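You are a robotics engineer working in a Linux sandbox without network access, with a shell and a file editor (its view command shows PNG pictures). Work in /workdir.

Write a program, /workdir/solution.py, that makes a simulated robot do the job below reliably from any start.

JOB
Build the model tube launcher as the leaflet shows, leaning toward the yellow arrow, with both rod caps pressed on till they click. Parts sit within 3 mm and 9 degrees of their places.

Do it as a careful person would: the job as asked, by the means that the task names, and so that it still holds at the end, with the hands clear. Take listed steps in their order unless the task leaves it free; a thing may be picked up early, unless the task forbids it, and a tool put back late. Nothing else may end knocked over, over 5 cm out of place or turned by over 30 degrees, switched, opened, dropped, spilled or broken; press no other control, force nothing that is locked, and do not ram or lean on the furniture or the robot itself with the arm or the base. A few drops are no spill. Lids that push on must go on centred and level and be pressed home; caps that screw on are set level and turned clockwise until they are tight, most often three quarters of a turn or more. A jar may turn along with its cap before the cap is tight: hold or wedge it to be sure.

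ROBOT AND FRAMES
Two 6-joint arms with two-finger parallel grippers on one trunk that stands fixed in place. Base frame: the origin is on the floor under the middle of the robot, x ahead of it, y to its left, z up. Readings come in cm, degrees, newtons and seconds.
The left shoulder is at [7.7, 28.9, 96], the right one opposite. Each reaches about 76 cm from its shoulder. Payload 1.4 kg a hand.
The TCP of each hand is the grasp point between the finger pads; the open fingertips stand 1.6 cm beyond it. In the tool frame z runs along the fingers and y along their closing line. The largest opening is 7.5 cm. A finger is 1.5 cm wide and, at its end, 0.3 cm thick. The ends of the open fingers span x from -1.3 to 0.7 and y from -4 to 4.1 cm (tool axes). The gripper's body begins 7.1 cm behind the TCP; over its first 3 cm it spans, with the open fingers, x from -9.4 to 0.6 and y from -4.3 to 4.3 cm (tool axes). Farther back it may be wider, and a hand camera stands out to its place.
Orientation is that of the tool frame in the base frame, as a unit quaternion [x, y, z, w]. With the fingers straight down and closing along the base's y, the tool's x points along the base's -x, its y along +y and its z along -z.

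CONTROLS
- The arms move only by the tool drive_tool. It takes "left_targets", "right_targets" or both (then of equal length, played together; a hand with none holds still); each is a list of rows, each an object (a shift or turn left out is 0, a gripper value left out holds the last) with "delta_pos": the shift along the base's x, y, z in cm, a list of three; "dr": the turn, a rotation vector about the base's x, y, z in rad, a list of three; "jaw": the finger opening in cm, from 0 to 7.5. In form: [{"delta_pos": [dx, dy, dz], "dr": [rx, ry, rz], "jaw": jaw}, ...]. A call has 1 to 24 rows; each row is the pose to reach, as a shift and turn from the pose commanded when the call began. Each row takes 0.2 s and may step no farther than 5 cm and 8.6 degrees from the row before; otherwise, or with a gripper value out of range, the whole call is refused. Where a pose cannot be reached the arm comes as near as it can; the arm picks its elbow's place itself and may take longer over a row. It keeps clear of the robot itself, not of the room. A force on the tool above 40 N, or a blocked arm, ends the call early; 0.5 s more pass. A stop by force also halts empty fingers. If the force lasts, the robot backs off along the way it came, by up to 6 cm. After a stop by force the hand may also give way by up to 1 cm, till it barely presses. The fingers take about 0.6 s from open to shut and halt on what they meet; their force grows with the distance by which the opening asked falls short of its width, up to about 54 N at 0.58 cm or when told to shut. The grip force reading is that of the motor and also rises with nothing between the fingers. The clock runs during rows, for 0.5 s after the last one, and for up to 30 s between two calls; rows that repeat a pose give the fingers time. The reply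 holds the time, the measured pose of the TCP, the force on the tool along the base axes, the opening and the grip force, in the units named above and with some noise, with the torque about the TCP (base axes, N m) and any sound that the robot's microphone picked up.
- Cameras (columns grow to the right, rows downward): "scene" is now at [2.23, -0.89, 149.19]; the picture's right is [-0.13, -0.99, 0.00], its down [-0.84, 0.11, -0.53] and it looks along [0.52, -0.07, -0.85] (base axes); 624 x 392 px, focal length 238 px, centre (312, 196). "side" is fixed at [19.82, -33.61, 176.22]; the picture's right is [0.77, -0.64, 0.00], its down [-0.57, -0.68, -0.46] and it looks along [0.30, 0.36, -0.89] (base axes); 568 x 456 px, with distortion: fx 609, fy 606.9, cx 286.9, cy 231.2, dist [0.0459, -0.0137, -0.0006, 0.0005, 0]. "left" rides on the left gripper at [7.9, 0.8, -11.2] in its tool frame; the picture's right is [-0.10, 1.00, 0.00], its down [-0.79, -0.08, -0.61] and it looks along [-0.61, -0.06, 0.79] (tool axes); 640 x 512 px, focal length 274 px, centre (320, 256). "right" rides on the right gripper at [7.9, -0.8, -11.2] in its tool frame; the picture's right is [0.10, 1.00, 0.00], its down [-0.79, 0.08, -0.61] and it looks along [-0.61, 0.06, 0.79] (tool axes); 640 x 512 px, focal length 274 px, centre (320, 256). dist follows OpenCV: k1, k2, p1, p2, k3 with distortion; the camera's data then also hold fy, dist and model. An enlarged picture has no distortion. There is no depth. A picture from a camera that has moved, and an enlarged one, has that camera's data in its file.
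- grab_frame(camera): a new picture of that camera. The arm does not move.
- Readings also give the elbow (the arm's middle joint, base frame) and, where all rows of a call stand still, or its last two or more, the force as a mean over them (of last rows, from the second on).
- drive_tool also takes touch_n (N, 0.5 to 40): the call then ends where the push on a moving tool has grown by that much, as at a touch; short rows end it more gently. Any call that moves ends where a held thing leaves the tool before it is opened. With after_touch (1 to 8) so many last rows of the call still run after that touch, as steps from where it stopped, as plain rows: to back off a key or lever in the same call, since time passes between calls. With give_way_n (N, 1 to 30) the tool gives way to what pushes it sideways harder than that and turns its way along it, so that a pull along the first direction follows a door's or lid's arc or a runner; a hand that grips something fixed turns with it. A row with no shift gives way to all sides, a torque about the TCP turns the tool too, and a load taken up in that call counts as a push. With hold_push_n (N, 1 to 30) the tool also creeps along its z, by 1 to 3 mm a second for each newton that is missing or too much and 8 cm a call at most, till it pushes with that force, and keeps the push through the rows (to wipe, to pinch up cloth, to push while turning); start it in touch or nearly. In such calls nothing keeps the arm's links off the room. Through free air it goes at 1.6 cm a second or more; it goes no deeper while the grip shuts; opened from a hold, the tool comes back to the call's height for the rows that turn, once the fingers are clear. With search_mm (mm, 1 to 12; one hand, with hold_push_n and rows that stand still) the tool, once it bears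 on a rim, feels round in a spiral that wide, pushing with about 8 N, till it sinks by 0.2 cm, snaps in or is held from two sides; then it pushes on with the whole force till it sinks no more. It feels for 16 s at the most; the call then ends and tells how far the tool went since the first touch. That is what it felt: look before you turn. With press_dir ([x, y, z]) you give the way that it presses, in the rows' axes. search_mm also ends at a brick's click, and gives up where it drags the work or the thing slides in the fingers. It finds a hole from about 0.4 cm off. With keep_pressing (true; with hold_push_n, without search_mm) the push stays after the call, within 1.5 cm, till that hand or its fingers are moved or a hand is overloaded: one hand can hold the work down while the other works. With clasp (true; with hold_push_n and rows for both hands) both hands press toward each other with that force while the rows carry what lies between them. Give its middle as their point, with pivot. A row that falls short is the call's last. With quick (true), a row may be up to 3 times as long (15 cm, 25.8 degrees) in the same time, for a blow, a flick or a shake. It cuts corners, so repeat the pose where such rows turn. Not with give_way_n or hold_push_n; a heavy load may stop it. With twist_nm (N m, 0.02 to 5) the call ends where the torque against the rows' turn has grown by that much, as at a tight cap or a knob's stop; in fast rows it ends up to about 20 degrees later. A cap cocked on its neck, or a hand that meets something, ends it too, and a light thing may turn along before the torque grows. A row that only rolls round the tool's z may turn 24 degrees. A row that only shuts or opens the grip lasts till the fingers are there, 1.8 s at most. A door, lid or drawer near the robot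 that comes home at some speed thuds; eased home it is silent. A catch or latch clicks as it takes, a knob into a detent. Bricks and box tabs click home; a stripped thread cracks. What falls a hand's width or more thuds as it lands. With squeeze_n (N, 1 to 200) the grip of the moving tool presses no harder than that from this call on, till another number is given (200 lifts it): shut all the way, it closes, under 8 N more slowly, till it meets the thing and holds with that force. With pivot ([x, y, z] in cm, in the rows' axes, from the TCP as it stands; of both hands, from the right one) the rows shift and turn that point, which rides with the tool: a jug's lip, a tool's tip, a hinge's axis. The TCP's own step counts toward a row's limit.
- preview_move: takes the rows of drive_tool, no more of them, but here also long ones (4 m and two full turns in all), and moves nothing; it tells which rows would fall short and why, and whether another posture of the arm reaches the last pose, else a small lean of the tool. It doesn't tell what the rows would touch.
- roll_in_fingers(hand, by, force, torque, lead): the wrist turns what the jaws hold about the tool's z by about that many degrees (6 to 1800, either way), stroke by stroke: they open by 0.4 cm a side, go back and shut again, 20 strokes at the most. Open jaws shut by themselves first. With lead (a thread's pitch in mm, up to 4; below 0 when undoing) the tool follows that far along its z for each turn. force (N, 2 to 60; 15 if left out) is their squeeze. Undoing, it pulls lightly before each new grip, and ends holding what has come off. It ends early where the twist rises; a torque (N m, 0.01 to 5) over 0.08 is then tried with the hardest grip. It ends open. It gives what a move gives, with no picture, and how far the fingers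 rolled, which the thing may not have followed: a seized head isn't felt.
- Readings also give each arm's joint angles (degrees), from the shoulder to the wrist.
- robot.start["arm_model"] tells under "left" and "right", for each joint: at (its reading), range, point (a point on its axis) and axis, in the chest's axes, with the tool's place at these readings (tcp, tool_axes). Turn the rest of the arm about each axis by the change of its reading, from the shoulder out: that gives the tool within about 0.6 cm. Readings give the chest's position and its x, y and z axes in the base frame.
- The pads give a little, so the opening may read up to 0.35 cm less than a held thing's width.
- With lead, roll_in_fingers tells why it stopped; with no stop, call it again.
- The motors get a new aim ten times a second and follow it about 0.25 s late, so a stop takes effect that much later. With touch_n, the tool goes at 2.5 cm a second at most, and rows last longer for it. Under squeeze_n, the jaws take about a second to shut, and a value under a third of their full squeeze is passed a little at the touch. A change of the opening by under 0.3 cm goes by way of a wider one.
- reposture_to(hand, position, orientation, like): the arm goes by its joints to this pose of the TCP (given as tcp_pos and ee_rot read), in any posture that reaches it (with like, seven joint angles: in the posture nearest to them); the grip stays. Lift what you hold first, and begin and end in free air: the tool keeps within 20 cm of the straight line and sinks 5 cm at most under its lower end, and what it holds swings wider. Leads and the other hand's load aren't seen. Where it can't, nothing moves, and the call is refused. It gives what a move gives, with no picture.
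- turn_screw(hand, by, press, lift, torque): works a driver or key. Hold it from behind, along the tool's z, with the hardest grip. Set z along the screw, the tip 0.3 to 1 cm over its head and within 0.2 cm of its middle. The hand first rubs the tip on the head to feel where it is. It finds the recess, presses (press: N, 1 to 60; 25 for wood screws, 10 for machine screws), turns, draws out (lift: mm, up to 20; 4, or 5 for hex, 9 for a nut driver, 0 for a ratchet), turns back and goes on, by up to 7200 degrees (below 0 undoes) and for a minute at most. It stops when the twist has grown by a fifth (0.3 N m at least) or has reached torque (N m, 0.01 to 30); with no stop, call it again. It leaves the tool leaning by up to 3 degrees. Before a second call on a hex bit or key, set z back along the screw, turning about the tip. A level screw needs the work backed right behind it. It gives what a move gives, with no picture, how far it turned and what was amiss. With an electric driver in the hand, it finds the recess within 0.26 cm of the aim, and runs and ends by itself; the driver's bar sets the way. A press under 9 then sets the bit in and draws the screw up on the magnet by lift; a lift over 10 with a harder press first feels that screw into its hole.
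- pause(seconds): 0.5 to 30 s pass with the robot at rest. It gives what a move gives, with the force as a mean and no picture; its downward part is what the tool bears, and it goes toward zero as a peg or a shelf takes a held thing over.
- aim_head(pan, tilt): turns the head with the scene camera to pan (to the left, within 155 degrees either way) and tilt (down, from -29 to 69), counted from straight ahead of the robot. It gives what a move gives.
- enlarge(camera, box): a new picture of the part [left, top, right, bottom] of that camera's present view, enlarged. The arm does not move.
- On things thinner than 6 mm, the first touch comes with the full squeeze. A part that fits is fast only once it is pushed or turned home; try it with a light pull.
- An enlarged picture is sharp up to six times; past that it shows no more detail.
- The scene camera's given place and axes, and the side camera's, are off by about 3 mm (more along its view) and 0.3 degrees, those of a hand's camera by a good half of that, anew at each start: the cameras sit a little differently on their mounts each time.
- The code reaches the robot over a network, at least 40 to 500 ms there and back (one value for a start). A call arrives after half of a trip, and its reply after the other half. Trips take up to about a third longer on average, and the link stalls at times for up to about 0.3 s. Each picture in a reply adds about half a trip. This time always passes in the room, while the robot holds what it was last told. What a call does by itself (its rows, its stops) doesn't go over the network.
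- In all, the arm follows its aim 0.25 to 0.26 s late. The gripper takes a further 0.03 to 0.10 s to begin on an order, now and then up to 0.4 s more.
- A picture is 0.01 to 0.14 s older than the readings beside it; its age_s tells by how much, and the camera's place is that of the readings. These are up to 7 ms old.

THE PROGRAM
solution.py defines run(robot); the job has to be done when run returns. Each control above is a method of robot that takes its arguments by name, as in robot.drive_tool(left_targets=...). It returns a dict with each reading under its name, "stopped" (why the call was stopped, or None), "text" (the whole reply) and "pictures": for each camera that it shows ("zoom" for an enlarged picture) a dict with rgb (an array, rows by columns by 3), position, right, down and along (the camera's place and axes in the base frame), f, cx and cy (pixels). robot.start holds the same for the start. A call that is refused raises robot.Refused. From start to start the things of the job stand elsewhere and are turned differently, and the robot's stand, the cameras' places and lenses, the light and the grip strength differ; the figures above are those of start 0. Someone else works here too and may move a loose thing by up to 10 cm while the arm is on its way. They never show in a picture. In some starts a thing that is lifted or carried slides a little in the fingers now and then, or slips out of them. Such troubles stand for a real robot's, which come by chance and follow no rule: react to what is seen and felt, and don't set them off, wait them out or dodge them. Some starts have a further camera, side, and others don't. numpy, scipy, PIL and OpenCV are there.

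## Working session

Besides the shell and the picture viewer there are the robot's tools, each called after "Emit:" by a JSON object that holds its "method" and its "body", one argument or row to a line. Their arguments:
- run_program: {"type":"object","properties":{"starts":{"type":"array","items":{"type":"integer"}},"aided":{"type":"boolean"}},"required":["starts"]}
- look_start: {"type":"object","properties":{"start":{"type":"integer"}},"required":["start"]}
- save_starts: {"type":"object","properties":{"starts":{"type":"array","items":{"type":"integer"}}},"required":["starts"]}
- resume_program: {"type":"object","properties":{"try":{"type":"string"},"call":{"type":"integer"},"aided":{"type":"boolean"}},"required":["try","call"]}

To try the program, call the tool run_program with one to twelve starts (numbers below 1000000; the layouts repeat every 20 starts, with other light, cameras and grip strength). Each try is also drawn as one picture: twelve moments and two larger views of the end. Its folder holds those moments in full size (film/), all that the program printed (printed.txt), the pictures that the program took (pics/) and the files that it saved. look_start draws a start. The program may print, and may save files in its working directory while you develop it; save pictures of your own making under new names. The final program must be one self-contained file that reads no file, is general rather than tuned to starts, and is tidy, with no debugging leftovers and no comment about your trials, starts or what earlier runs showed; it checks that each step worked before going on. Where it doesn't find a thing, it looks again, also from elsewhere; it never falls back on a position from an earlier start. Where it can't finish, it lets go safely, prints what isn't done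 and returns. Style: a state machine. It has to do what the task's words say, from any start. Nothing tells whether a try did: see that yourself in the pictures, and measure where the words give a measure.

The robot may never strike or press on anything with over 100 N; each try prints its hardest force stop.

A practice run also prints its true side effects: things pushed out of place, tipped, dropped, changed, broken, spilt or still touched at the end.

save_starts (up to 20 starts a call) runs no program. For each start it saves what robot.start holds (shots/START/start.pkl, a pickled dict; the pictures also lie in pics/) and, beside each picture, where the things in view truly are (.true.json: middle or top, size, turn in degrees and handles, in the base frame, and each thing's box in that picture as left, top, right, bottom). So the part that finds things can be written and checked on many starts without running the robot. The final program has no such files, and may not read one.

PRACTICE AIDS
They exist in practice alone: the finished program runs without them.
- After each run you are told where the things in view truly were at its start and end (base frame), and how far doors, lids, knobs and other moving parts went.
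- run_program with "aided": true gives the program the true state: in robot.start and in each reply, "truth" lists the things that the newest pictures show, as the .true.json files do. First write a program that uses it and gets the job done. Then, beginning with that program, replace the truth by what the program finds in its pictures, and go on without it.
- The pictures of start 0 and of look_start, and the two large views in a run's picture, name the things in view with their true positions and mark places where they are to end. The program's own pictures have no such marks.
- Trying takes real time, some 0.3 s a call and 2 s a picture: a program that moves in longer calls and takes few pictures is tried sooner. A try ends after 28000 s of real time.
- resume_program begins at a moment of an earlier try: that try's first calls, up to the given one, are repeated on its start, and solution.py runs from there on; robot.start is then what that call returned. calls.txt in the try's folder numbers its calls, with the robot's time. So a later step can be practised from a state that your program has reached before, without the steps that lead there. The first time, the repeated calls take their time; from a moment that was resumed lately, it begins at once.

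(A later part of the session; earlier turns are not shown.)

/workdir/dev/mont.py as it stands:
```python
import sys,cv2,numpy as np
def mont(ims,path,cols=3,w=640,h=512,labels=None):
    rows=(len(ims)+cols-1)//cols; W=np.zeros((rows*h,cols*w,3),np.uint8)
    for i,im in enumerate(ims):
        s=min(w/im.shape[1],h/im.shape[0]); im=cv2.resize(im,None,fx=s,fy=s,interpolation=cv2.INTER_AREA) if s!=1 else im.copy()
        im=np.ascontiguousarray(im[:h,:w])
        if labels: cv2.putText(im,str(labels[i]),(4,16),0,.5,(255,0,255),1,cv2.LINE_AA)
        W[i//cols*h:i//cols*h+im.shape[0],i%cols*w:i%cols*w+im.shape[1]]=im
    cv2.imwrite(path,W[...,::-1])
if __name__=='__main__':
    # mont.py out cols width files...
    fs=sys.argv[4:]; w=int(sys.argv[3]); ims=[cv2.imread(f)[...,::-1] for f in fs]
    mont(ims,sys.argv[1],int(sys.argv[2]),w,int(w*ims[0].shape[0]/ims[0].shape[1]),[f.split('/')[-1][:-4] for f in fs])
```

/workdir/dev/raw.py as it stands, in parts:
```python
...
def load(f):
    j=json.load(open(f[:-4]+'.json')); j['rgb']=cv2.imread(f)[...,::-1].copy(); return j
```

Emit:
{"method": "run_program", "body": {
  "starts": [13,14,15,16]
}}

```text
start 13: the program ran to its end; ended at 244 s after 84 calls; force stops 0; side effects: none; picture: runs/017_start13/film.png
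truly, at the start (base frame, cm): launcher cradle middle [59.6, 22.0, 78.4], turned -90.0 degrees; breech plate middle [51.9, 22.0, 75.5], turned -90.0 degrees; spacer middle [44.0, -10.0, 76.1], turned -90.0 degrees; spacer middle [44.0, -15.5, 76.1], turned -90.0 degrees; guide plate middle [43.1, 22.0, 75.3], turned -90.0 degrees; red launch tube middle [58.0, -12.0, 80.3], turned -90.0 degrees; blue launch tube middle [58.0, -21.6, 80.3], turned -90.0 degrees; red launch tube middle [58.0, -16.8, 80.3], turned -90.0 degrees; blue launch tube middle [52.0, -16.8, 80.3], turned -90.0 degrees; red launch tube middle [52.0, -12.0, 80.3], turned -90.0 degrees; blue launch tube middle [52.0, -21.6, 80.3], turned -90.0 degrees; rod cap middle [44.0, -21.0, 75.6], turned -90.0 degrees; rod cap middle [44.0, -26.5, 75.6], turned -90.0 degrees; launcher mount middle [48.5, 3.0, 77.7], turned -90.0 degrees; launcher board middle [51.5, 3.0, 75.5], turned -90.0 degrees; teal t-shirt middle [44.8, -40.5, 76.2], its own corners (two of the hem, then the upper outer ends) [[49.9, -38.2, 74.3], [44.4, -41.1, 74.2], [41.6, -34.3, 74.1], [49.2, -52.0, 74.1]], the middle of its top edge [40.3, -44.0, 74.2], 22% lying open
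truly, at the end (base frame, cm): launcher cradle middle [60.4, 16.9, 78.4], turned -104.0 degrees; breech plate middle [51.9, 22.0, 75.5], turned -90.0 degrees; spacer middle [44.0, -10.0, 76.1], turned -90.0 degrees; spacer middle [44.0, -15.5, 76.1], turned -90.0 degrees; guide plate middle [43.1, 22.0, 75.3], turned -90.0 degrees; red launch tube middle [58.0, -12.0, 80.3], turned -90.0 degrees; blue launch tube middle [58.0, -21.6, 80.3], turned -90.0 degrees; red launch tube middle [58.0, -16.8, 80.3], turned -90.0 degrees; blue launch tube middle [52.0, -16.8, 80.3], turned -90.0 degrees; red launch tube middle [52.0, -12.0, 80.3], turned -90.0 degrees; blue launch tube middle [52.0, -21.6, 80.3], turned -90.0 degrees; rod cap middle [44.0, -21.0, 75.6], turned -90.0 degrees; rod cap middle [44.0, -26.5, 75.6], turned -90.0 degrees; teal t-shirt middle [44.8, -40.5, 76.2], its own corners (two of the hem, then the upper outer ends) [[49.9, -38.2, 74.3], [44.4, -41.1, 74.2], [41.6, -34.3, 74.1], [49.2, -52.0, 74.1]], the middle of its top edge [40.3, -44.0, 74.2], 22% lying open
cradle is not where it was
Trouble: the cradle is not where it was
Trouble: no cradle is to be seen
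Trouble: the cradle is not where it was
Trouble: row 11 steps farther than a row can; nothing moved
Trouble: row 11 steps farther than a row can; nothing moved
Trouble: row 11 steps farther than a row can; nothing moved
Trouble: row 11 steps farther than a row can; nothing moved
Not done: cradle, breech plate, spacer, spacer, guide plate, rod cap, rod cap, red tube, blue tube, red tube, blue tube,

start 14: the program ran to its end; ended at 807 s after 383 calls; force stops 0; side effects: tl tube4 on the floor; picture: runs/017_start14/film.png
truly, at the start (base frame, cm): launcher cradle middle [59.6, 22.0, 78.4], turned -90.0 degrees; breech plate middle [51.9, 22.0, 75.5], turned -90.0 degrees; spacer middle [44.0, -10.0, 76.1], turned -90.0 degrees; spacer middle [44.0, -15.5, 76.1], turned -90.0 degrees; guide plate middle [43.1, 22.0, 75.3], turned -90.0 degrees; red launch tube middle [58.0, -12.0, 80.3], turned -90.0 degrees; blue launch tube middle [58.0, -21.6, 80.3], turned -90.0 degrees; red launch tube middle [58.0, -16.8, 80.3], turned -90.0 degrees; blue launch tube middle [52.0, -16.8, 80.3], turned -90.0 degrees; red launch tube middle [52.0, -12.0, 80.3], turned -90.0 degrees; blue launch tube middle [52.0, -21.6, 80.3], turned -90.0 degrees; rod cap middle [44.0, -21.0, 75.6], turned -90.0 degrees; rod cap middle [44.0, -26.5, 75.6], turned -90.0 degrees; launcher mount middle [48.5, 3.0, 77.7], turned -90.0 degrees; teal t-shirt middle [44.8, -40.5, 76.2], its own corners (two of the hem, then the upper outer ends) [[49.9, -38.2, 74.3], [44.4, -41.1, 74.2], [41.6, -34.3, 74.1], [49.2, -52.0, 74.1]], the middle of its top edge [40.3, -44.0, 74.2], 22% lying open; launcher board middle [51.5, 3.0, 75.5], turned -90.0 degrees
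truly, at the end (base frame, cm): launcher cradle middle [37.7, 7.5, 77.7], turned -109.0 degrees; breech plate middle [38.3, 7.4, 78.2], turned -109.0 degrees; spacer middle [38.4, 13.2, 77.4], turned -108.0 degrees; spacer middle [34.8, 2.6, 77.4], turned -101.0 degrees; guide plate middle [35.0, 8.4, 76.8], turned -109.0 degrees; red launch tube middle [58.0, -12.0, 80.3], turned -90.0 degrees; blue launch tube middle [53.6, -17.6, 77.7], turned -98.0 degrees; red launch tube middle [58.0, -16.8, 80.3], turned -90.0 degrees; blue launch tube middle [5.1, 21.3, 5.2], turned 51.0 degrees; red launch tube middle [35.2, 15.8, 0.6], turned 112.0 degrees; blue launch tube middle [51.5, -22.7, 82.2], turned -89.0 degrees; rod cap middle [35.6, 14.2, 76.2], turned -109.0 degrees; rod cap middle [32.0, 3.6, 76.1], turned -108.0 degrees; teal t-shirt middle [44.8, -40.5, 76.2], its own corners (two of the hem, then the upper outer ends) [[49.9, -38.2, 74.3], [44.4, -41.1, 74.2], [41.6, -34.3, 74.1], [49.2, -52.0, 74.1]], the middle of its top edge [40.3, -44.0, 74.2], 22% lying open; orange t-shirt middle [46.7, 46.5, 76.5], its own corners (two of the hem, then the upper outer ends) [[45.2, 42.7, 74.2], [50.2, 46.7, 77.9], [57.4, 48.7, 75.8], [36.2, 41.3, 74.1]], the middle of its top edge [52.0, 58.4, 74.5], 22% lying open
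; the commanded pose is now the measur
Trouble: the blue tube does not sit in its place
Trouble: the launcher is not seen where it should be
Trouble: the launcher is not seen where it should be
Trouble: the launcher is not seen where it should be
Trouble: the launcher is not seen where it should be
Trouble: the launcher is not seen where it should be
Trouble: the blue tube is not where it was
Trouble: the blue tube is not where it was
Not done: blue tube, red tube, blue tube, red tube, blue tube

start 15: the program ran to its end; ended at 617 s after 352 calls; force stops 0; side effects: none; picture: runs/017_start15/film.png
truly, at the start (base frame, cm): launcher cradle middle [59.6, 22.0, 78.4], turned -90.0 degrees; breech plate middle [51.9, 22.0, 75.5], turned -90.0 degrees; spacer middle [44.0, -10.0, 76.1], turned -90.0 degrees; spacer middle [44.0, -15.5, 76.1], turned -90.0 degrees; guide plate middle [43.1, 22.0, 75.3], turned -90.0 degrees; red launch tube middle [58.0, -12.0, 80.3], turned -90.0 degrees; blue launch tube middle [58.0, -21.6, 80.3], turned -90.0 degrees; red launch tube middle [58.0, -16.8, 80.3], turned -90.0 degrees; blue launch tube middle [52.0, -16.8, 80.3], turned -90.0 degrees; red launch tube middle [52.0, -12.0, 80.3], turned -90.0 degrees; blue launch tube middle [52.0, -21.6, 80.3], turned -90.0 degrees; rod cap middle [44.0, -21.0, 75.6], turned -90.0 degrees; rod cap middle [44.0, -26.5, 75.6], turned -90.0 degrees; launcher mount middle [48.5, 3.0, 77.7], turned -90.0 degrees; teal t-shirt middle [44.8, -40.5, 76.2], its own corners (two of the hem, then the upper outer ends) [[49.9, -38.2, 74.3], [44.4, -41.1, 74.2], [41.6, -34.3, 74.1], [49.2, -52.0, 74.1]], the middle of its top edge [40.3, -44.0, 74.2], 22% lying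 open; launcher board middle [51.5, 3.0, 75.5], turned -90.0 degrees
truly, at the end (base frame, cm): launcher cradle middle [47.6, 3.0, 82.9], turned -90.0 degrees; breech plate middle [48.1, 3.0, 82.3], turned -90.0 degrees; spacer middle [47.3, 8.6, 84.1], turned -91.0 degrees; spacer middle [47.3, -2.6, 84.1], turned -90.0 degrees; guide plate middle [46.5, 3.0, 85.7], turned -90.0 degrees; red launch tube middle [47.3, 0.0, 87.3], turned -90.0 degrees; blue launch tube middle [44.6, 0.0, 86.1], turned -92.0 degrees; red launch tube middle [44.6, 3.0, 86.1], turned -90.0 degrees; blue launch tube middle [47.3, 3.0, 87.3], turned -90.0 degrees; red launch tube middle [47.3, 6.0, 87.3], turned -90.0 degrees; blue launch tube middle [44.6, 6.0, 86.1], turned -89.0 degrees; rod cap middle [46.0, 8.5, 87.1], turned -91.0 degrees; rod cap middle [46.0, -2.7, 87.1], turned -90.0 degrees; teal t-shirt middle [44.8, -40.5, 76.2], its own corners (two of the hem, then the upper outer ends) [[49.9, -38.2, 74.3], [44.4, -41.1, 74.2], [41.6, -34.3, 74.1], [49.2, -52.0, 74.1]], the middle of its top edge [40.3, -44.0, 74.2], 22% lying open; orange t-shirt middle [46.7, 46.5, 76.5], its own corners (two of the hem, then the upper outer ends) [[45.2, 42.7, 74.2], [50.2, 46.7, 77.9], [57.4, 48.7, 75.8], [36.2, 41.3, 74.1]], the middle of its top edge [52.0, 58.4, 74.5], 22% lying open
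Done. The cradle is 0.7 degrees off the arrow.

start 16: the program ran to its end; ended at 532 s after 296 calls; force stops 0; side effects: shirt teal was pushed out of place; tl tube2 is still touched; picture: runs/017_start16/film.png
truly, at the start (base frame, cm): launcher cradle middle [59.6, 22.0, 78.4], turned -90.0 degrees; breech plate middle [51.9, 22.0, 75.5], turned -90.0 degrees; spacer middle [44.0, -10.0, 76.1], turned -90.0 degrees; spacer middle [44.0, -15.5, 76.1], turned -90.0 degrees; guide plate middle [43.1, 22.0, 75.3], turned -90.0 degrees; red launch tube middle [58.0, -12.0, 80.3], turned -90.0 degrees; blue launch tube middle [58.0, -21.6, 80.3], turned -90.0 degrees; red launch tube middle [58.0, -16.8, 80.3], turned -90.0 degrees; blue launch tube middle [52.0, -16.8, 80.3], turned -90.0 degrees; red launch tube middle [52.0, -12.0, 80.3], turned -90.0 degrees; blue launch tube middle [52.0, -21.6, 80.3], turned -90.0 degrees; rod cap middle [44.0, -21.0, 75.6], turned -90.0 degrees; rod cap middle [44.0, -26.5, 75.6], turned -90.0 degrees; teal t-shirt middle [44.8, -40.5, 76.2], its own corners (two of the hem, then the upper outer ends) [[49.9, -38.2, 74.3], [44.4, -41.1, 74.2], [41.6, -34.3, 74.1], [49.2, -52.0, 74.1]], the middle of its top edge [40.3, -44.0, 74.2], 22% lying open; launcher mount middle [48.5, 3.0, 77.7], turned -90.0 degrees; launcher board middle [51.5, 3.0, 75.5], turned -90.0 degrees
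truly, at the end (base frame, cm): launcher cradle middle [47.7, 3.0, 82.9], turned -87.0 degrees; breech plate middle [48.2, 3.1, 82.3], turned -87.0 degrees; spacer middle [47.7, -2.6, 84.1], turned -87.0 degrees; guide plate middle [46.6, 3.0, 85.7], turned -87.0 degrees; red launch tube middle [57.6, -12.3, 80.3], turned -90.0 degrees; blue launch tube middle [58.0, -21.6, 80.3], turned -90.0 degrees; red launch tube middle [64.7, -46.4, 93.4], turned -60.0 degrees; blue launch tube middle [52.0, -16.8, 80.3], turned -90.0 degrees; red launch tube middle [47.2, 6.0, 87.3], turned -87.0 degrees; blue launch tube middle [52.0, -21.6, 80.3], turned -90.0 degrees; rod cap middle [45.8, 8.5, 87.1], turned -87.0 degrees; rod cap middle [46.4, -2.7, 87.1], turned -88.0 degrees; folded blue t-shirt middle [71.8, -42.8, 77.1], turned -89.0 degrees; folded blue t-shirt middle [71.6, -42.5, 75.0], turned -91.0 degrees; pink poster colour middle [92.8, -42.6, 76.7], turned -96.0 degrees; orange poster colour middle [92.2, -34.9, 76.7], turned -65.0 degrees
Trouble: the red tube does not sit in its place
Trouble: the launcher is not seen where it should be
Trouble: the launcher is not seen where it should be
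Trouble: row 1 steps farther than a row can; nothing moved
Trouble: no red tube is to be seen
Trouble: no red tube is to be seen
Trouble: no red tube is to be seen
Trouble: no red tube is to be seen
Not done: red tube, blue tube, red tube, blue tube, red tube, blue tube
```

```bash
cd /workdir/runs; for r in 017_start*; do echo $r $(ls $r/pics | wc -l); ls -l --time-style=full-iso $r/log.txt $r/solution.py $r/film.png $(ls $r/f0*.jpg | head -1) | awk '{print "   ",$7,$9}'; done; cat 017_start13/log.txt | cut -c1-220
```

```text
017_start13 66
    12:13:33.834260573 017_start13/f008.jpg
    00:00:00.000000000 017_start13/film.png
    12:19:46.985721049 017_start13/log.txt
    12:12:33.988271692 017_start13/solution.py
017_start14 306
    12:13:31.422569205 017_start14/f008.jpg
    00:00:00.000000000 017_start14/film.png
    12:55:22.670947354 017_start14/log.txt
    12:12:34.296858094 017_start14/solution.py
017_start15 270
    12:13:30.133931959 017_start15/f009.jpg
    00:00:00.000000000 017_start15/film.png
    12:42:56.638250605 017_start15/log.txt
    12:12:33.780271701 017_start15/solution.py
017_start16 220
    12:13:31.088269127 017_start16/f009.jpg
    00:00:00.000000000 017_start16/film.png
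    12:39:46.518325281 017_start16/log.txt
    12:12:33.409520598 017_start16/solution.py
#0 find_mount 
#5 calibrate 
  #15 calibrate  (0.91/505 1.0 4.5 -8.1 r 1.2 2.2 3.2) (0.89/494 -2.7 -3.7 -5.6 r 0.5 1.8 -0.3) 
#15 survey 
   loose {'cradle': [[60.3, 22.3, 74.9, 0]], 'breech plate': [[51.7, 22.3, 74.9, 0]], 'spacer': [[43.8, -15.1, 74.8, 0], [43.8, -9.6, 74.8, 0]], 'guide plate': [[43.0, 22.3, 74.9, 0]], 'rod cap': [[43.7, -26.1, 74.8, 0],
#17 choose cradle t=47 
  #20 see -5.2 -6.6 -43.2 r 0.7 0.2 -0.8  (0.95/345 5.8 -8.2 3.3 r 0.0 0.2 -0.3)
  #22 see -5.9 10.4 -16.6 r -1.5 -0.2 0.4  (0.97/321 2.8 1.8 1.2 r 0.0 -0.1 0.3)
Trouble: the fingers missed the cradle
#26 recover cradle t=77 open 0.00
#27 survey 
   loose {'cradle': [[59.4, 22.0, 74.9, -5]], 'breech plate': [[51.7, 22.3, 74.9, 0]], 'spacer': [[43.8, -9.6, 74.8, 0], [43.8, -15.1, 74.8, 0]], 'guide plate': [[43.0, 22.3, 74.9, 0]], 'rod cap': [[43.7, -26.1, 74.8, 0]
#31 choose cradle t=88 
  #34 see -6.9 -2.4 -38.0 r 0.3 -0.2 -0.6  (0.95/344 5.9 -5.7 3.7 r 0.2 0.1 -0.1)
  #36 see -2.9 6.2 -9.0 r -1.3 0.5 0.1  (0.31/97 4.6 2.8 9.0 r -0.6 -2.9 -0.5)
Trouble: the cradle is not where it was
#36 recover cradle t=109 open 6.97
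#36 survey 
   loose {'cradle': [[57.2, 21.6, 74.9, -2]], 'breech plate': [[51.7, 22.3, 74.9, -1]], 'spacer': [[43.8, -9.6, 74.8, 0], [43.8, -15.1, 74.8, 0]], 'guide plate': [[43.0, 22.3, 74.9, 0]], 'rod cap': [[43.7, -26.1, 74.8, 0
#40 choose cradle t=117 
  #43 see 24.0 -10.3 -167.6 r -2.4 1.8 -9.4  (0.96/331 7.1 -8.4 3.8 r 0.1 0.5 -0.3)
  #45 see 37.4 -26.1 -40.4 r -2.0 0.8 -6.0  (0.87/299 -5.7 2.7 -2.2 r 0 -0.1 0.2)
Trouble: the fingers missed the cradle
#49 recover cradle t=146 open 0.47
#50 survey 
   loose {'cradle': [[61.0, 17.0, 74.9, -14]], 'breech plate': [[51.7, 22.3, 74.9, -1]], 'spacer': [[43.8, -9.6, 74.8, 0], [43.8, -15.1, 74.8, 0]], 'guide plate': [[43.0, 22.3, 74.9, 0]], 'rod cap': [[43.7, -26.1, 74.8, 
#54 choose cradle t=155 
  #57 see 70.2 46.5 -114.9 r -11.4 7.9 -18.5  (0.93/255 11.6 -7.3 6.7 r 0.1 -0.3 -0.4)
  #59 see 72.3 53.5 -158.6 r -17.2 9.1 -27.6  (0.11/44 -4.8 5.0 -1.4 r 0.4 0.2 -2.3)
Trouble: the cradle is not where it was
#59 recover cradle t=173 open 6.97
#59 survey 
   loose {'cradle': [[61.0, 17.0, 74.9, -14]], 'breech plate': [[51.7, 22.3, 74.9, -1]], 'spacer': [[43.8, -9.6, 74.8, 0], [43.8, -15.1, 74.8, 0]], 'guide plate': [[43.0, 22.3, 74.9, 0]], 'rod cap': [[43.7, -26.1, 74.8, 
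#63 choose cradle t=179 
  #66 see 122.7 98.6 -177.4 r -27.5 5.4 -14.2  (0.92/192 -3.0 -8.1 -7.1 r -0.6 2.5 0.1)
  #69 see -16.1 46.1 -88.0 r -12.6 -12.3 -13.4  (0.39/99 5.1 1.2 4.9 r -0.5 -1.8 -0.5)
Trouble: the cradle is not where it was
#69 recover cradle t=203 open 6.97
#69 survey 
   loose {'cradle': [], 'breech plate': [], 'spacer': [[43.8, -9.6, 74.8, 0], [43.8, -15.1, 74.8, 0]], 'guide plate': [[43.0, 22.3, 74.9, 0]], 'rod cap': [[43.7, -26.1, 74.8, 0], [43.8, -20.6, 74.8, 0]], 'red tube': [[51
#73 choose cradle t=211 
Trouble: no cradle is to be seen
#73 recover cradle t=211 open 6.97
#73 survey 
   loose {'cradle': [[61.0, 17.0, 74.9, -14]], 'breech plate': [[51.7, 22.3, 74.9, -1]], 'spacer': [[43.8, -9.6, 74.8, 0]], 'guide plate': [], 'rod cap': [[43.8, -20.6, 74.8, 0], [43.7, -26.1, 74.8, 0]], 'red tube': [[51
#77 choose cradle t=228 
  #80 see -261.0 -449.2 -293.8 r 1.7 16.9 -99.5  (0.00/0 0 0 0.0 r 0.0 0 0)
Trouble: the cradle is not where it was
#80 recover cradle t=241 open 6.97
#80 survey 
   loose {'cradle': [], 'breech plate': [[51.7, 22.3, 74.9, -1]], 'spacer': [[43.8, -9.6, 74.8, 0]], 'guide plate': [], 'rod cap': [[43.8, -20.6, 74.8, 0], [43.7, -26.1, 74.8, 0]], 'red tube': [[51.7, -11.6, 75.1, 0], [5
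Trouble: row 11 steps farther than a row can; nothing moved
#81 give_up 
Trouble: row 11 steps farther than a row can; nothing moved
#82 give_up 
Trouble: row 11 steps farther than a row can; nothing moved
#83 give_up 
Trouble: row 11 steps farther than a row can; nothing moved
Not done: cradle, breech plate, spacer, spacer, guide plate, rod cap, rod cap, red tube, blue tube, red tube, blue tube, red tube, blue tube
left offset [ 0.16 -3.66  5.39 -4.80 -0.84 -2.98] eye [  8.02   0.74 -11.59] fr [-182.36   88.92  -23.01  -51.15   33.93 -164.76   18.80   12.92  -18.27    6.01    5.10   17.96]
right offset [ 1.24 -0.45  0.47 -0.84  1.75  0.45] eye [  7.86  -0.84 -11.45] fr [ 0.08 -0.87 -0.27  0.20 -0.15 -0.24  0.38  1.75  0.98  1.19  1.19  0.71]
```

View /workdir/runs/017_start13/film.png

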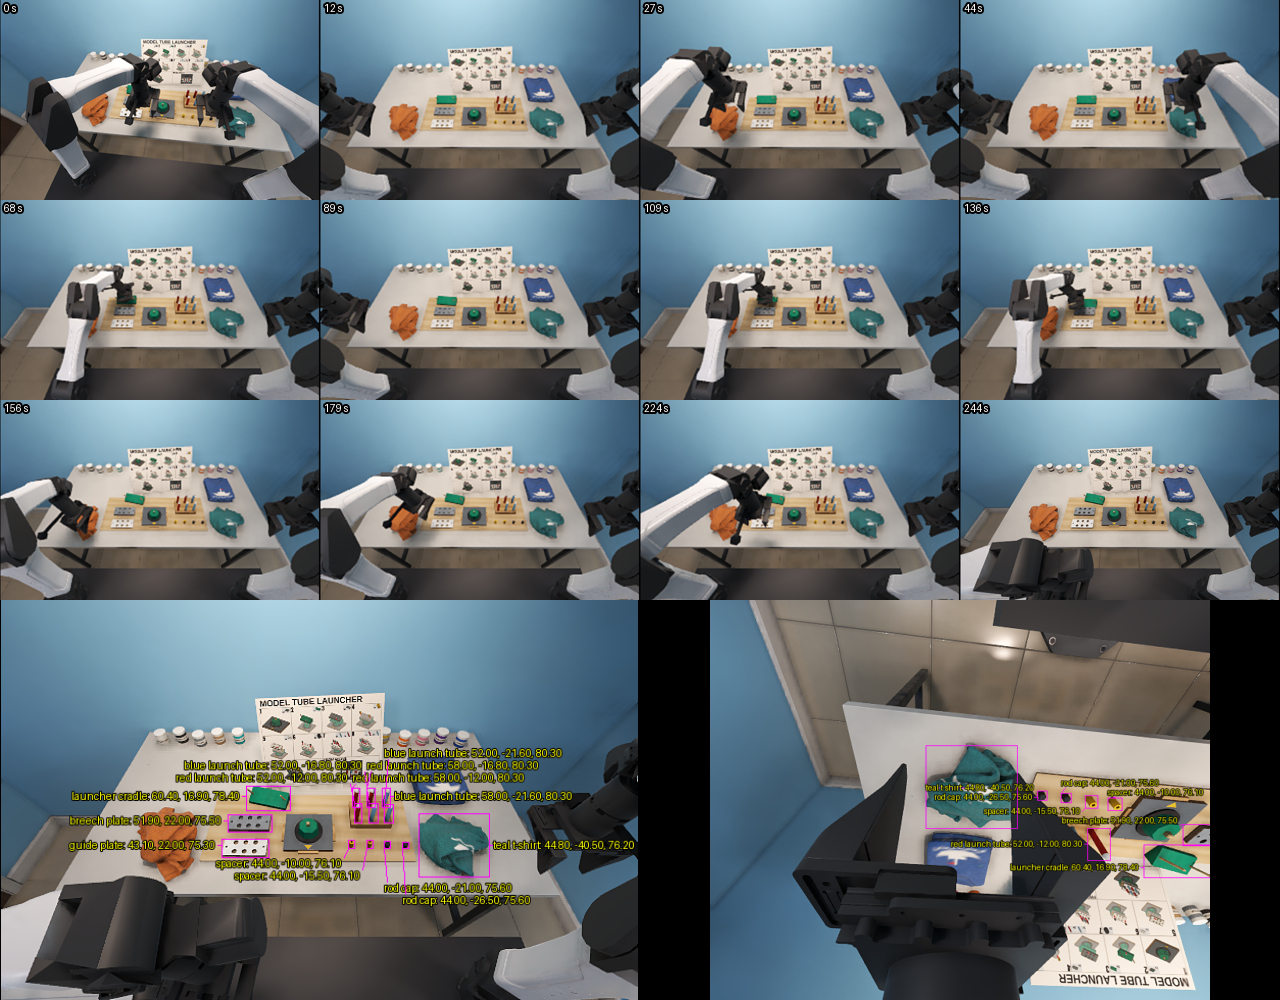

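```bash
cd /workdir; cat > dev/jl.py <<'E'
import pickle,numpy as np,sys
np.set_printoptions(precision=1,suppress=True,linewidth=220,sign=' ',floatmode='fixed')
L=pickle.load(open('/workdir/runs/%s/log.pkl'%sys.argv[1],'rb'))
for l in L:
    if int(sys.argv[2])<=l['call']<=int(sys.argv[3]):
        s=l['side']; r=l['r']
        print(l['call'],s[0],'%2d'%l['rows'],l['state'][:7],'m',l['motor'],'o-m',l['order']-l['motor'],'c',l['fr'][:,0],np.array(r[s+'_tcp_pos']),'F',np.array(r.get(s+'_ft_force')),r[s+'_opening'],'j3 %.1f'%r[s+'_joint angles'][2] if abs(r[s+'_joint angles'][2])>.05 else '',r.get('heard') or '',(r.get('stopped') or '')[:40])
E
python3 dev/jl.py 017_start13 16 46; python3 dev/mont.py pics/m0.png 4 480 runs/017_start13/f020.jpg runs/017_start13/f022.jpg runs/017_start13/f034.jpg runs/017_start13/f036.jpg; sed -n 20,26p runs/017_start13/calls.txt | cut -c1-300
```

```text
18 l 16 approac m [  4.2  48.0  51.2  70.7  74.6 -70.8] o-m [ 0.4  1.7 -1.6  1.3 -1.3 -1.3] c [-0.1 -0.8 -0.2 -0.4 -0.1 -0.1] [ 55.5  25.9  91.2] F [-5.8  1.2 -1.1] 7.01   
19 l 15 approac m [  5.9  62.2  48.8  61.0  72.2 -80.5] o-m [ 0.2  1.9 -1.8 -1.0 -0.3 -0.3] c [-0.1 -0.8 -0.2 -0.4 -0.1 -0.1] [ 58.7  23.6  80.7] F [-5.1  0.8 -0.1] 7.01   
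21 l  7 approac m [  6.7  68.2  42.5  58.6  72.2 -80.0] o-m [ 0.6  1.4 -0.5 -1.7 -0.1  0.5] c [-0.1  0.1 -2.5  0.2 -0.1 -0.1] [ 60.9  22.6  78.4] F [-5.7  2.3  0.5] 7.01   
23 l  7 approac m [  6.7  68.5  43.2  57.1  72.3 -80.0] o-m [ 0.6  2.2  0.0 -1.6  1.1 -0.2] c [ 0.1 -0.2 -1.0 -0.4 -0.1 -0.2] [ 61.1  22.6  77.9] F [-2.1  0.7  2.3] 7.01   
24 l  6 approac m [  6.8  68.3  43.8  56.8  72.2 -80.0] o-m [ 0.6  2.8  0.5 -0.1 -0.0 -0.1] c [ 0.2  0.1 -0.4 -0.4 -0.1 -0.2] [ 61.0  22.5  77.8] F [ 1.3  1.8  4.9] 6.97   
25 l  6 approac m [  6.8  68.5  43.4  57.1  72.3 -80.0] o-m [ 0.2  2.9  1.3  0.8 -0.2 -0.2] c [ 0.2  0.4 -0.2 -0.4 -0.1 -0.2] [ 61.0  22.5  77.8] F [-2.3  0.2  5.5] 6.97   
26 l  3 close c m [  6.7  66.9  43.2  56.7  72.2 -80.0] o-m [ 0.2  2.2  0.3 -0.0 -0.0 -0.1] c [ 0.2  0.7  0.1 -0.4 -0.1 -0.2] [ 61.7  22.4  79.4] F [ 0.4  0.0  1.8] 0.0   
27 l  3 recover m [  6.7  66.9  43.1  56.6  72.1 -80.1] o-m [ 0.3  0.6  0.3 -0.3 -0.1 -0.1] c [ 0.2  0.7  0.1 -0.4 -0.1 -0.2] [ 61.8  22.5  79.5] F [-0.2  0.6 -0.4] 5.67   
28 l 19 survey  m [  1.1  25.1  65.8  69.0  81.7 -54.3] o-m [-0.4 -1.4  0.7  1.9  1.2  1.6] c [ 0.2  0.7  0.1 -0.4 -0.1 -0.2] [  49.8   30.3  101.8] F [ 2.0  0.7  0.9] 5.67   
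29 l 18 survey  m [-32.8   4.1  89.3  86.5  91.2 -29.8] o-m [-0.3 -1.4  0.8  0.9  1.0  0.8] c [ 0.2  0.7  0.1 -0.4 -0.1 -0.2] [  25.6   45.6  102.9] F [ 1.9  1.7  1.2] 5.67   
32 l 16 approac m [  4.4  45.3  58.7  69.8  74.7 -73.2] o-m [ 0.5  2.1 -2.2  1.6 -1.2 -1.4] c [ 0.2  0.5  0.5 -0.4 -0.2  0.1] [ 53.2  26.1  89.9] F [-4.4  0.4 -1.3] 6.97   
33 l 16 approac m [  6.5  61.7  50.6  61.0  71.9 -85.3] o-m [ 0.2  2.0 -0.5 -0.5 -0.2 -0.3] c [ 0.2  0.5  0.5 -0.4 -0.2  0.1] [ 58.3  23.0  80.3] F [-1.5  1.5  0.9] 6.97   
35 l  6 approac m [  7.4  65.5  49.7  56.1  72.9 -84.7] o-m [ 0.5  2.3 -1.6  1.2  0.4  0.4] c [ 0.2  0.2 -0.7  0.6 -0.2  0.1] [ 59.5  22.3  77.5] F [-4.4  0.8  2.0] 6.97   
37 l 20 survey  m [  1.4  25.0  63.6  76.2  78.8 -64.7] o-m [-0.4 -1.3  0.8  1.8  1.4  1.8] c [ 0.0  0.4 -1.0  1.9 -0.7 -0.3] [  48.1   29.6  102.4] F [ 2.8 -0.1  2.2] 6.97   
38 l 20 survey  m [-20.5   6.7  85.1  86.7  87.6 -34.6] o-m [-12.7  -4.3   4.0   3.0   3.9   5.4] c [ 0.0  0.4 -1.0  1.9 -0.7 -0.3] [  30.4   41.1  103.2] F [ 3.4  0.0  0.7] 6.97   
41 l 14 approac m [ -0.7  56.5  33.5  86.5  73.3 -78.8] o-m [-2.1 -4.9 15.3 -5.3  1.0  6.5] c [-10.7  -2.1   3.3   1.9   2.6   4.6] [ 55.2  29.9  92.0] F [ 0.0  0.7  0.4] 6.97   
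42 l 13 approac m [ -0.7  57.5  32.7  87.1  72.9 -80.1] o-m [ -2.9   3.8  20.7 -20.4   1.2   2.6] c [-10.7  -2.1   3.3   1.9   2.6   4.6] [ 55.2  29.8  91.5] F [-1.8 -0.3 -0.2] 6.97   
44 l 22 approac m [  2.5  55.1  66.5  54.8  72.0 -80.4] o-m [ -3.1  15.4  -0.9 -12.3   1.0   2.7] c [-10.7   1.0  19.4 -18.7   2.6   4.6] [ 54.4  26.9  78.8] F [-1.3  1.0  0.9] 6.97   
46 l 13 approac m [  6.5  62.1  54.6  58.4  72.0 -81.2] o-m [-1.9 18.5 -2.8 -9.0  0.6  2.4] c [ -5.8  11.8   3.9 -11.0   2.3   3.7] [ 56.9  23.1  78.2] F [-6.0  2.3  9.0] 6.97   
20 66.0 s enlarge
21 68.5 s drive_tool
22 68.8 s enlarge
23 71.3 s drive_tool
24 73.3 s drive_tool
25 75.4 s drive_tool
26 77.4 s drive_tool
```

View /workdir/pics/m0.png

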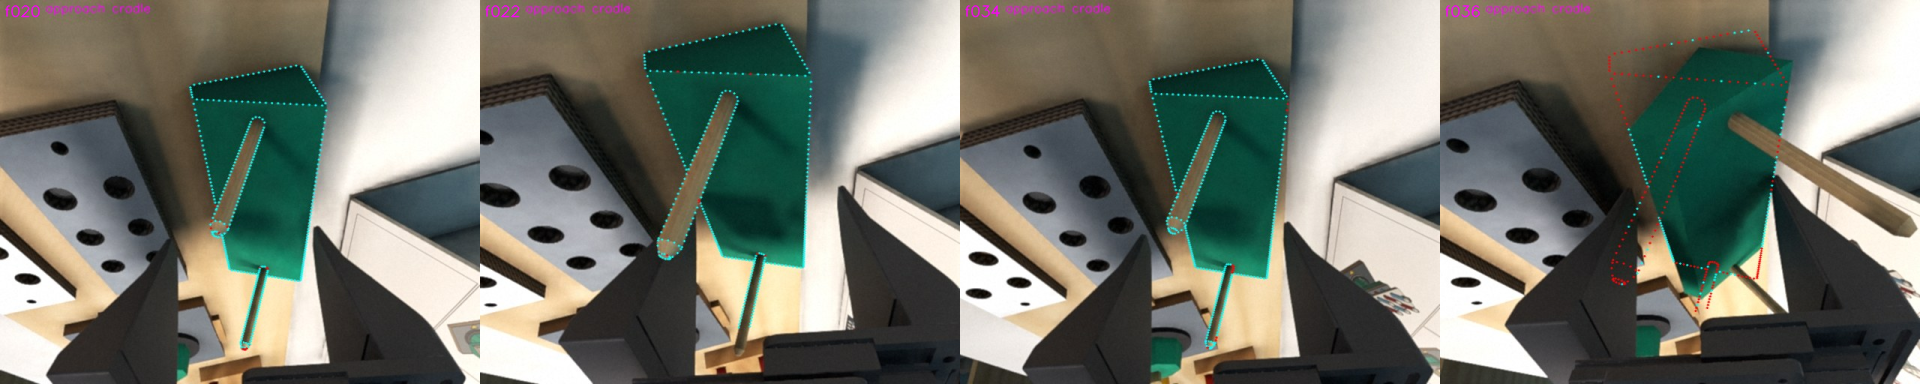

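```bash
cd /workdir; sed -n 36,42p runs/017_start13/calls.txt; python3 - <<'E'
import pickle
L=pickle.load(open('runs/017_start13/log.pkl','rb'))
for l in L:
    if l['call'] in(38,): print({k:v for k,v in l['r'].items() if not k.startswith('right')})
for r in (13,14,15,16):
    E=pickle.load(open(f'runs/017_start{r}/events.pkl','rb'))
    for c,t in E: print(r,c,t[:700].replace('\n',' | '))
E
grep -v '^  #.* \(obs\|see\)' runs/017_start14/log.txt | cut -c1-170 | tail -62
```

```text
36 109.3 s enlarge
37 114.4 s drive_tool
38 117.5 s drive_tool
39 117.8 s enlarge
40 118.2 s enlarge
41 129.4 s drive_tool
42 130.4 s drive_tool
{'stopped': None, 'clock': 117.5, 'left_tcp_pos': [30.45, 41.08, 103.21], 'left_ee_rot': [0.123, 0.992, -0.013, 0.02], 'left_ft_force': [3.4, 0.0, 0.7], 'left_moment': [-0.03, -0.06, -0.07], 'left_opening': 6.97, 'left_grasp_force': 0.0, 'left_joint angles': [-20.5, 6.7, 0.0, 85.1, 86.7, 87.6, -34.6], 'left_elbow': [10.8, 31.79, 122.19], 'left hand out of reach, approached as far as the arm can': 'row 11 (row 11: joint 4 at its end (1 is at the shoulder); short by 1.4 cm and 4.0 degrees)', "left joints allow a turn about the tool's z of": [80.0, -160.0], 'chest position': [0.0, -0.0, 95.98], 'chest axes': [[1.0, 0.0, 0.0], [0.0, 1.0, 0.0], [0.0, 0.0, 1.0]], 'head pan, tilt': [-0.1, 52.0]}
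14 165 clock: 350.4 | left_tcp_pos: [25.49, 45.98, 102.53] | left_ee_rot: [0.01, 1.0, -0.006, 0.015] | left_ft_force: [-0.1, -0.4, 0.4] | left_mean force: [-0.93, -1.11, -1.04] | left_moment: [0.0, 0.01, 0.01] | left_opening: 7.0 | left_grasp_force: 0.0 | left_joint angles: [-34.5, 3.1, 0.0, 90.8, 85.1, 88.5, -35.6] | left_elbow: [8.8, 31.89, 122.4] | right_tcp_pos: [45.29, 8.38, 87.81] | right_ee_rot: [-0.016, 0.908, 0.0, 0.419] | right_ft_force: [-0.8, 0.7, 2.1] | right_mean force: [-1.03, 4.85, 8.99] | right_moment: [-0.06, -0.01, 0.0] | right_opening: 1.47 | right_grasp_force: 56.4 | right_joint angles: [52.4, 42.6, 0.0, 78.5, 22.8, 126.5, 38.1] | right_elbow: [18.11, -14.29, 115.41] | right joints allow a turn about the tool's z o
#152 carry open 1.47
#164 press 
  #165 STOPPED stopped in row 7 (right hand): the arm was blocked; the commanded pose is now the measured one
Trouble: the right arm stopped: stopped in row 7 (right hand): the arm was blocked; the commanded pose is now the measured one
#165 recover rod cap t=350 open 1.47
#166 carry open 1.47
#198 press 
  #199 heard 'snap'
  #199 push [ 1.51 -4.90 -8.59] felt [-2.88, 2.54, 9.35]
  #201 push [ 0.00  0.00  0.00] felt [-1.73, -2.17, 0.66]
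  #204 check  (0.68/448 2.0 4.9 1.6 r 1.2 -0.4 0.6) h0.91 (0.92/88 -0.3 -0.4 1.4 r 0.5 0.4 0) 
#204 choose rod cap t=409 
#212 carry open 1.48
#223 press 
  #224 push [ 2.13  4.64 -8.60] felt [-2.15, -4.39, 10.06]
  #226 heard 'snap'
  #226 push [  2.83   6.66 -11.98] felt [-2.15, -6.75, 14.15]
  #228 push [ 0.00  0.00  0.00] felt [-1.39, -0.95, 3.55]
  #231 check  (0.65/464 4.3 -3.3 0.1 r -0.6 -0.2 -0.1) h1.00 (0.91/87 0.3 -0.4 0.1 r 0.4 0.5 0.0) 
#231 choose red tube t=461 
#238 carry open 1.15
  #262 check  (0.49/286 0.6 1.3 -0.4 r 0.2 -1.3 0.6) h0.90 (0.68/78 0.2 0 -2.2 r -0.3 0.4 0) 
#262 choose blue tube t=518 
#269 carry open 1.15
  #285 check  (0.51/338 0.1 0.9 -1.1 r 0 -0.3 0.3) h0.89 (0.70/78 0.3 0.6 -2.6 r 0.3 0.5 0.0) 
Trouble: the blue tube does not sit in its place
#285 recover blue tube t=565 open 2.06
#285 survey 
   loose {'red tube': [[57.3, -17.1, 75.0, 0], [57.3, -12.3, 75.0, 0]], 'blue tube': [[51.3, -21.9, 75.0, 0], [57.3, -21.9, 75.0, 0]]}
#289 choose blue tube t=575 
#296 carry open 1.15
Trouble: the launcher is not seen where it should be
#303 recover blue tube t=609 open 1.15
#304 carry open 1.15
Trouble: the launcher is not seen where it should be
#324 recover blue tube t=651 open 1.15
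#329 survey 
   loose {'red tube': [[57.3, -17.1, 75.0, 0], [57.3, -12.3, 75.0, 0]], 'blue tube': [[57.3, -21.9, 75.0, 0]]}
#333 choose blue tube t=676 
#341 carry open 1.15
Trouble: the launcher is not seen where it should be
#358 recover blue tube t=733 open 1.15
#359 carry open 1.15
  #360 heard 'thud, thud, thud, thud'
Trouble: the launcher is not seen where it should be
#361 recover blue tube t=741 open 1.15
#361 carry open 1.15
Trouble: the launcher is not seen where it should be
#363 recover blue tube t=747 open 1.15
#367 survey 
   loose {'red tube': [[57.3, -17.1, 75.0, 0], [57.3, -12.3, 75.0, 0]], 'blue tube': [[51.3, -17.1, 75.0, 0]]}
#371 choose blue tube t=771 
Trouble: the blue tube is not where it was
#374 recover blue tube t=781 open 3.34
#374 survey 
   loose {'red tube': [[57.3, -17.1, 75.0, 0], [57.3, -12.3, 75.0, 0]], 'blue tube': [[51.3, -17.1, 75.0, 0]]}
#378 choose blue tube t=789 
Trouble: the blue tube is not where it was
#381 give_up 
Not done: blue tube, red tube, blue tube, red tube, blue tube
left offset [ 1.51 -1.87  3.17 -2.37  1.70  2.69] eye [  7.99   0.91 -11.29] fr [ 0.14 -0.86  0.05 -0.02  0.05  0.12  0.42  1.71  1.08  1.42  1.14  0.65]
right offset [ 0.62 -2.23  4.44 -2.39  1.10  2.32] eye [  7.93  -0.85 -11.39] fr [ 0.15 -0.04 -2.37  0.18 -0.04  1.19  0.35  1.21  1.19  1.40 -0.01  0.65]
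```

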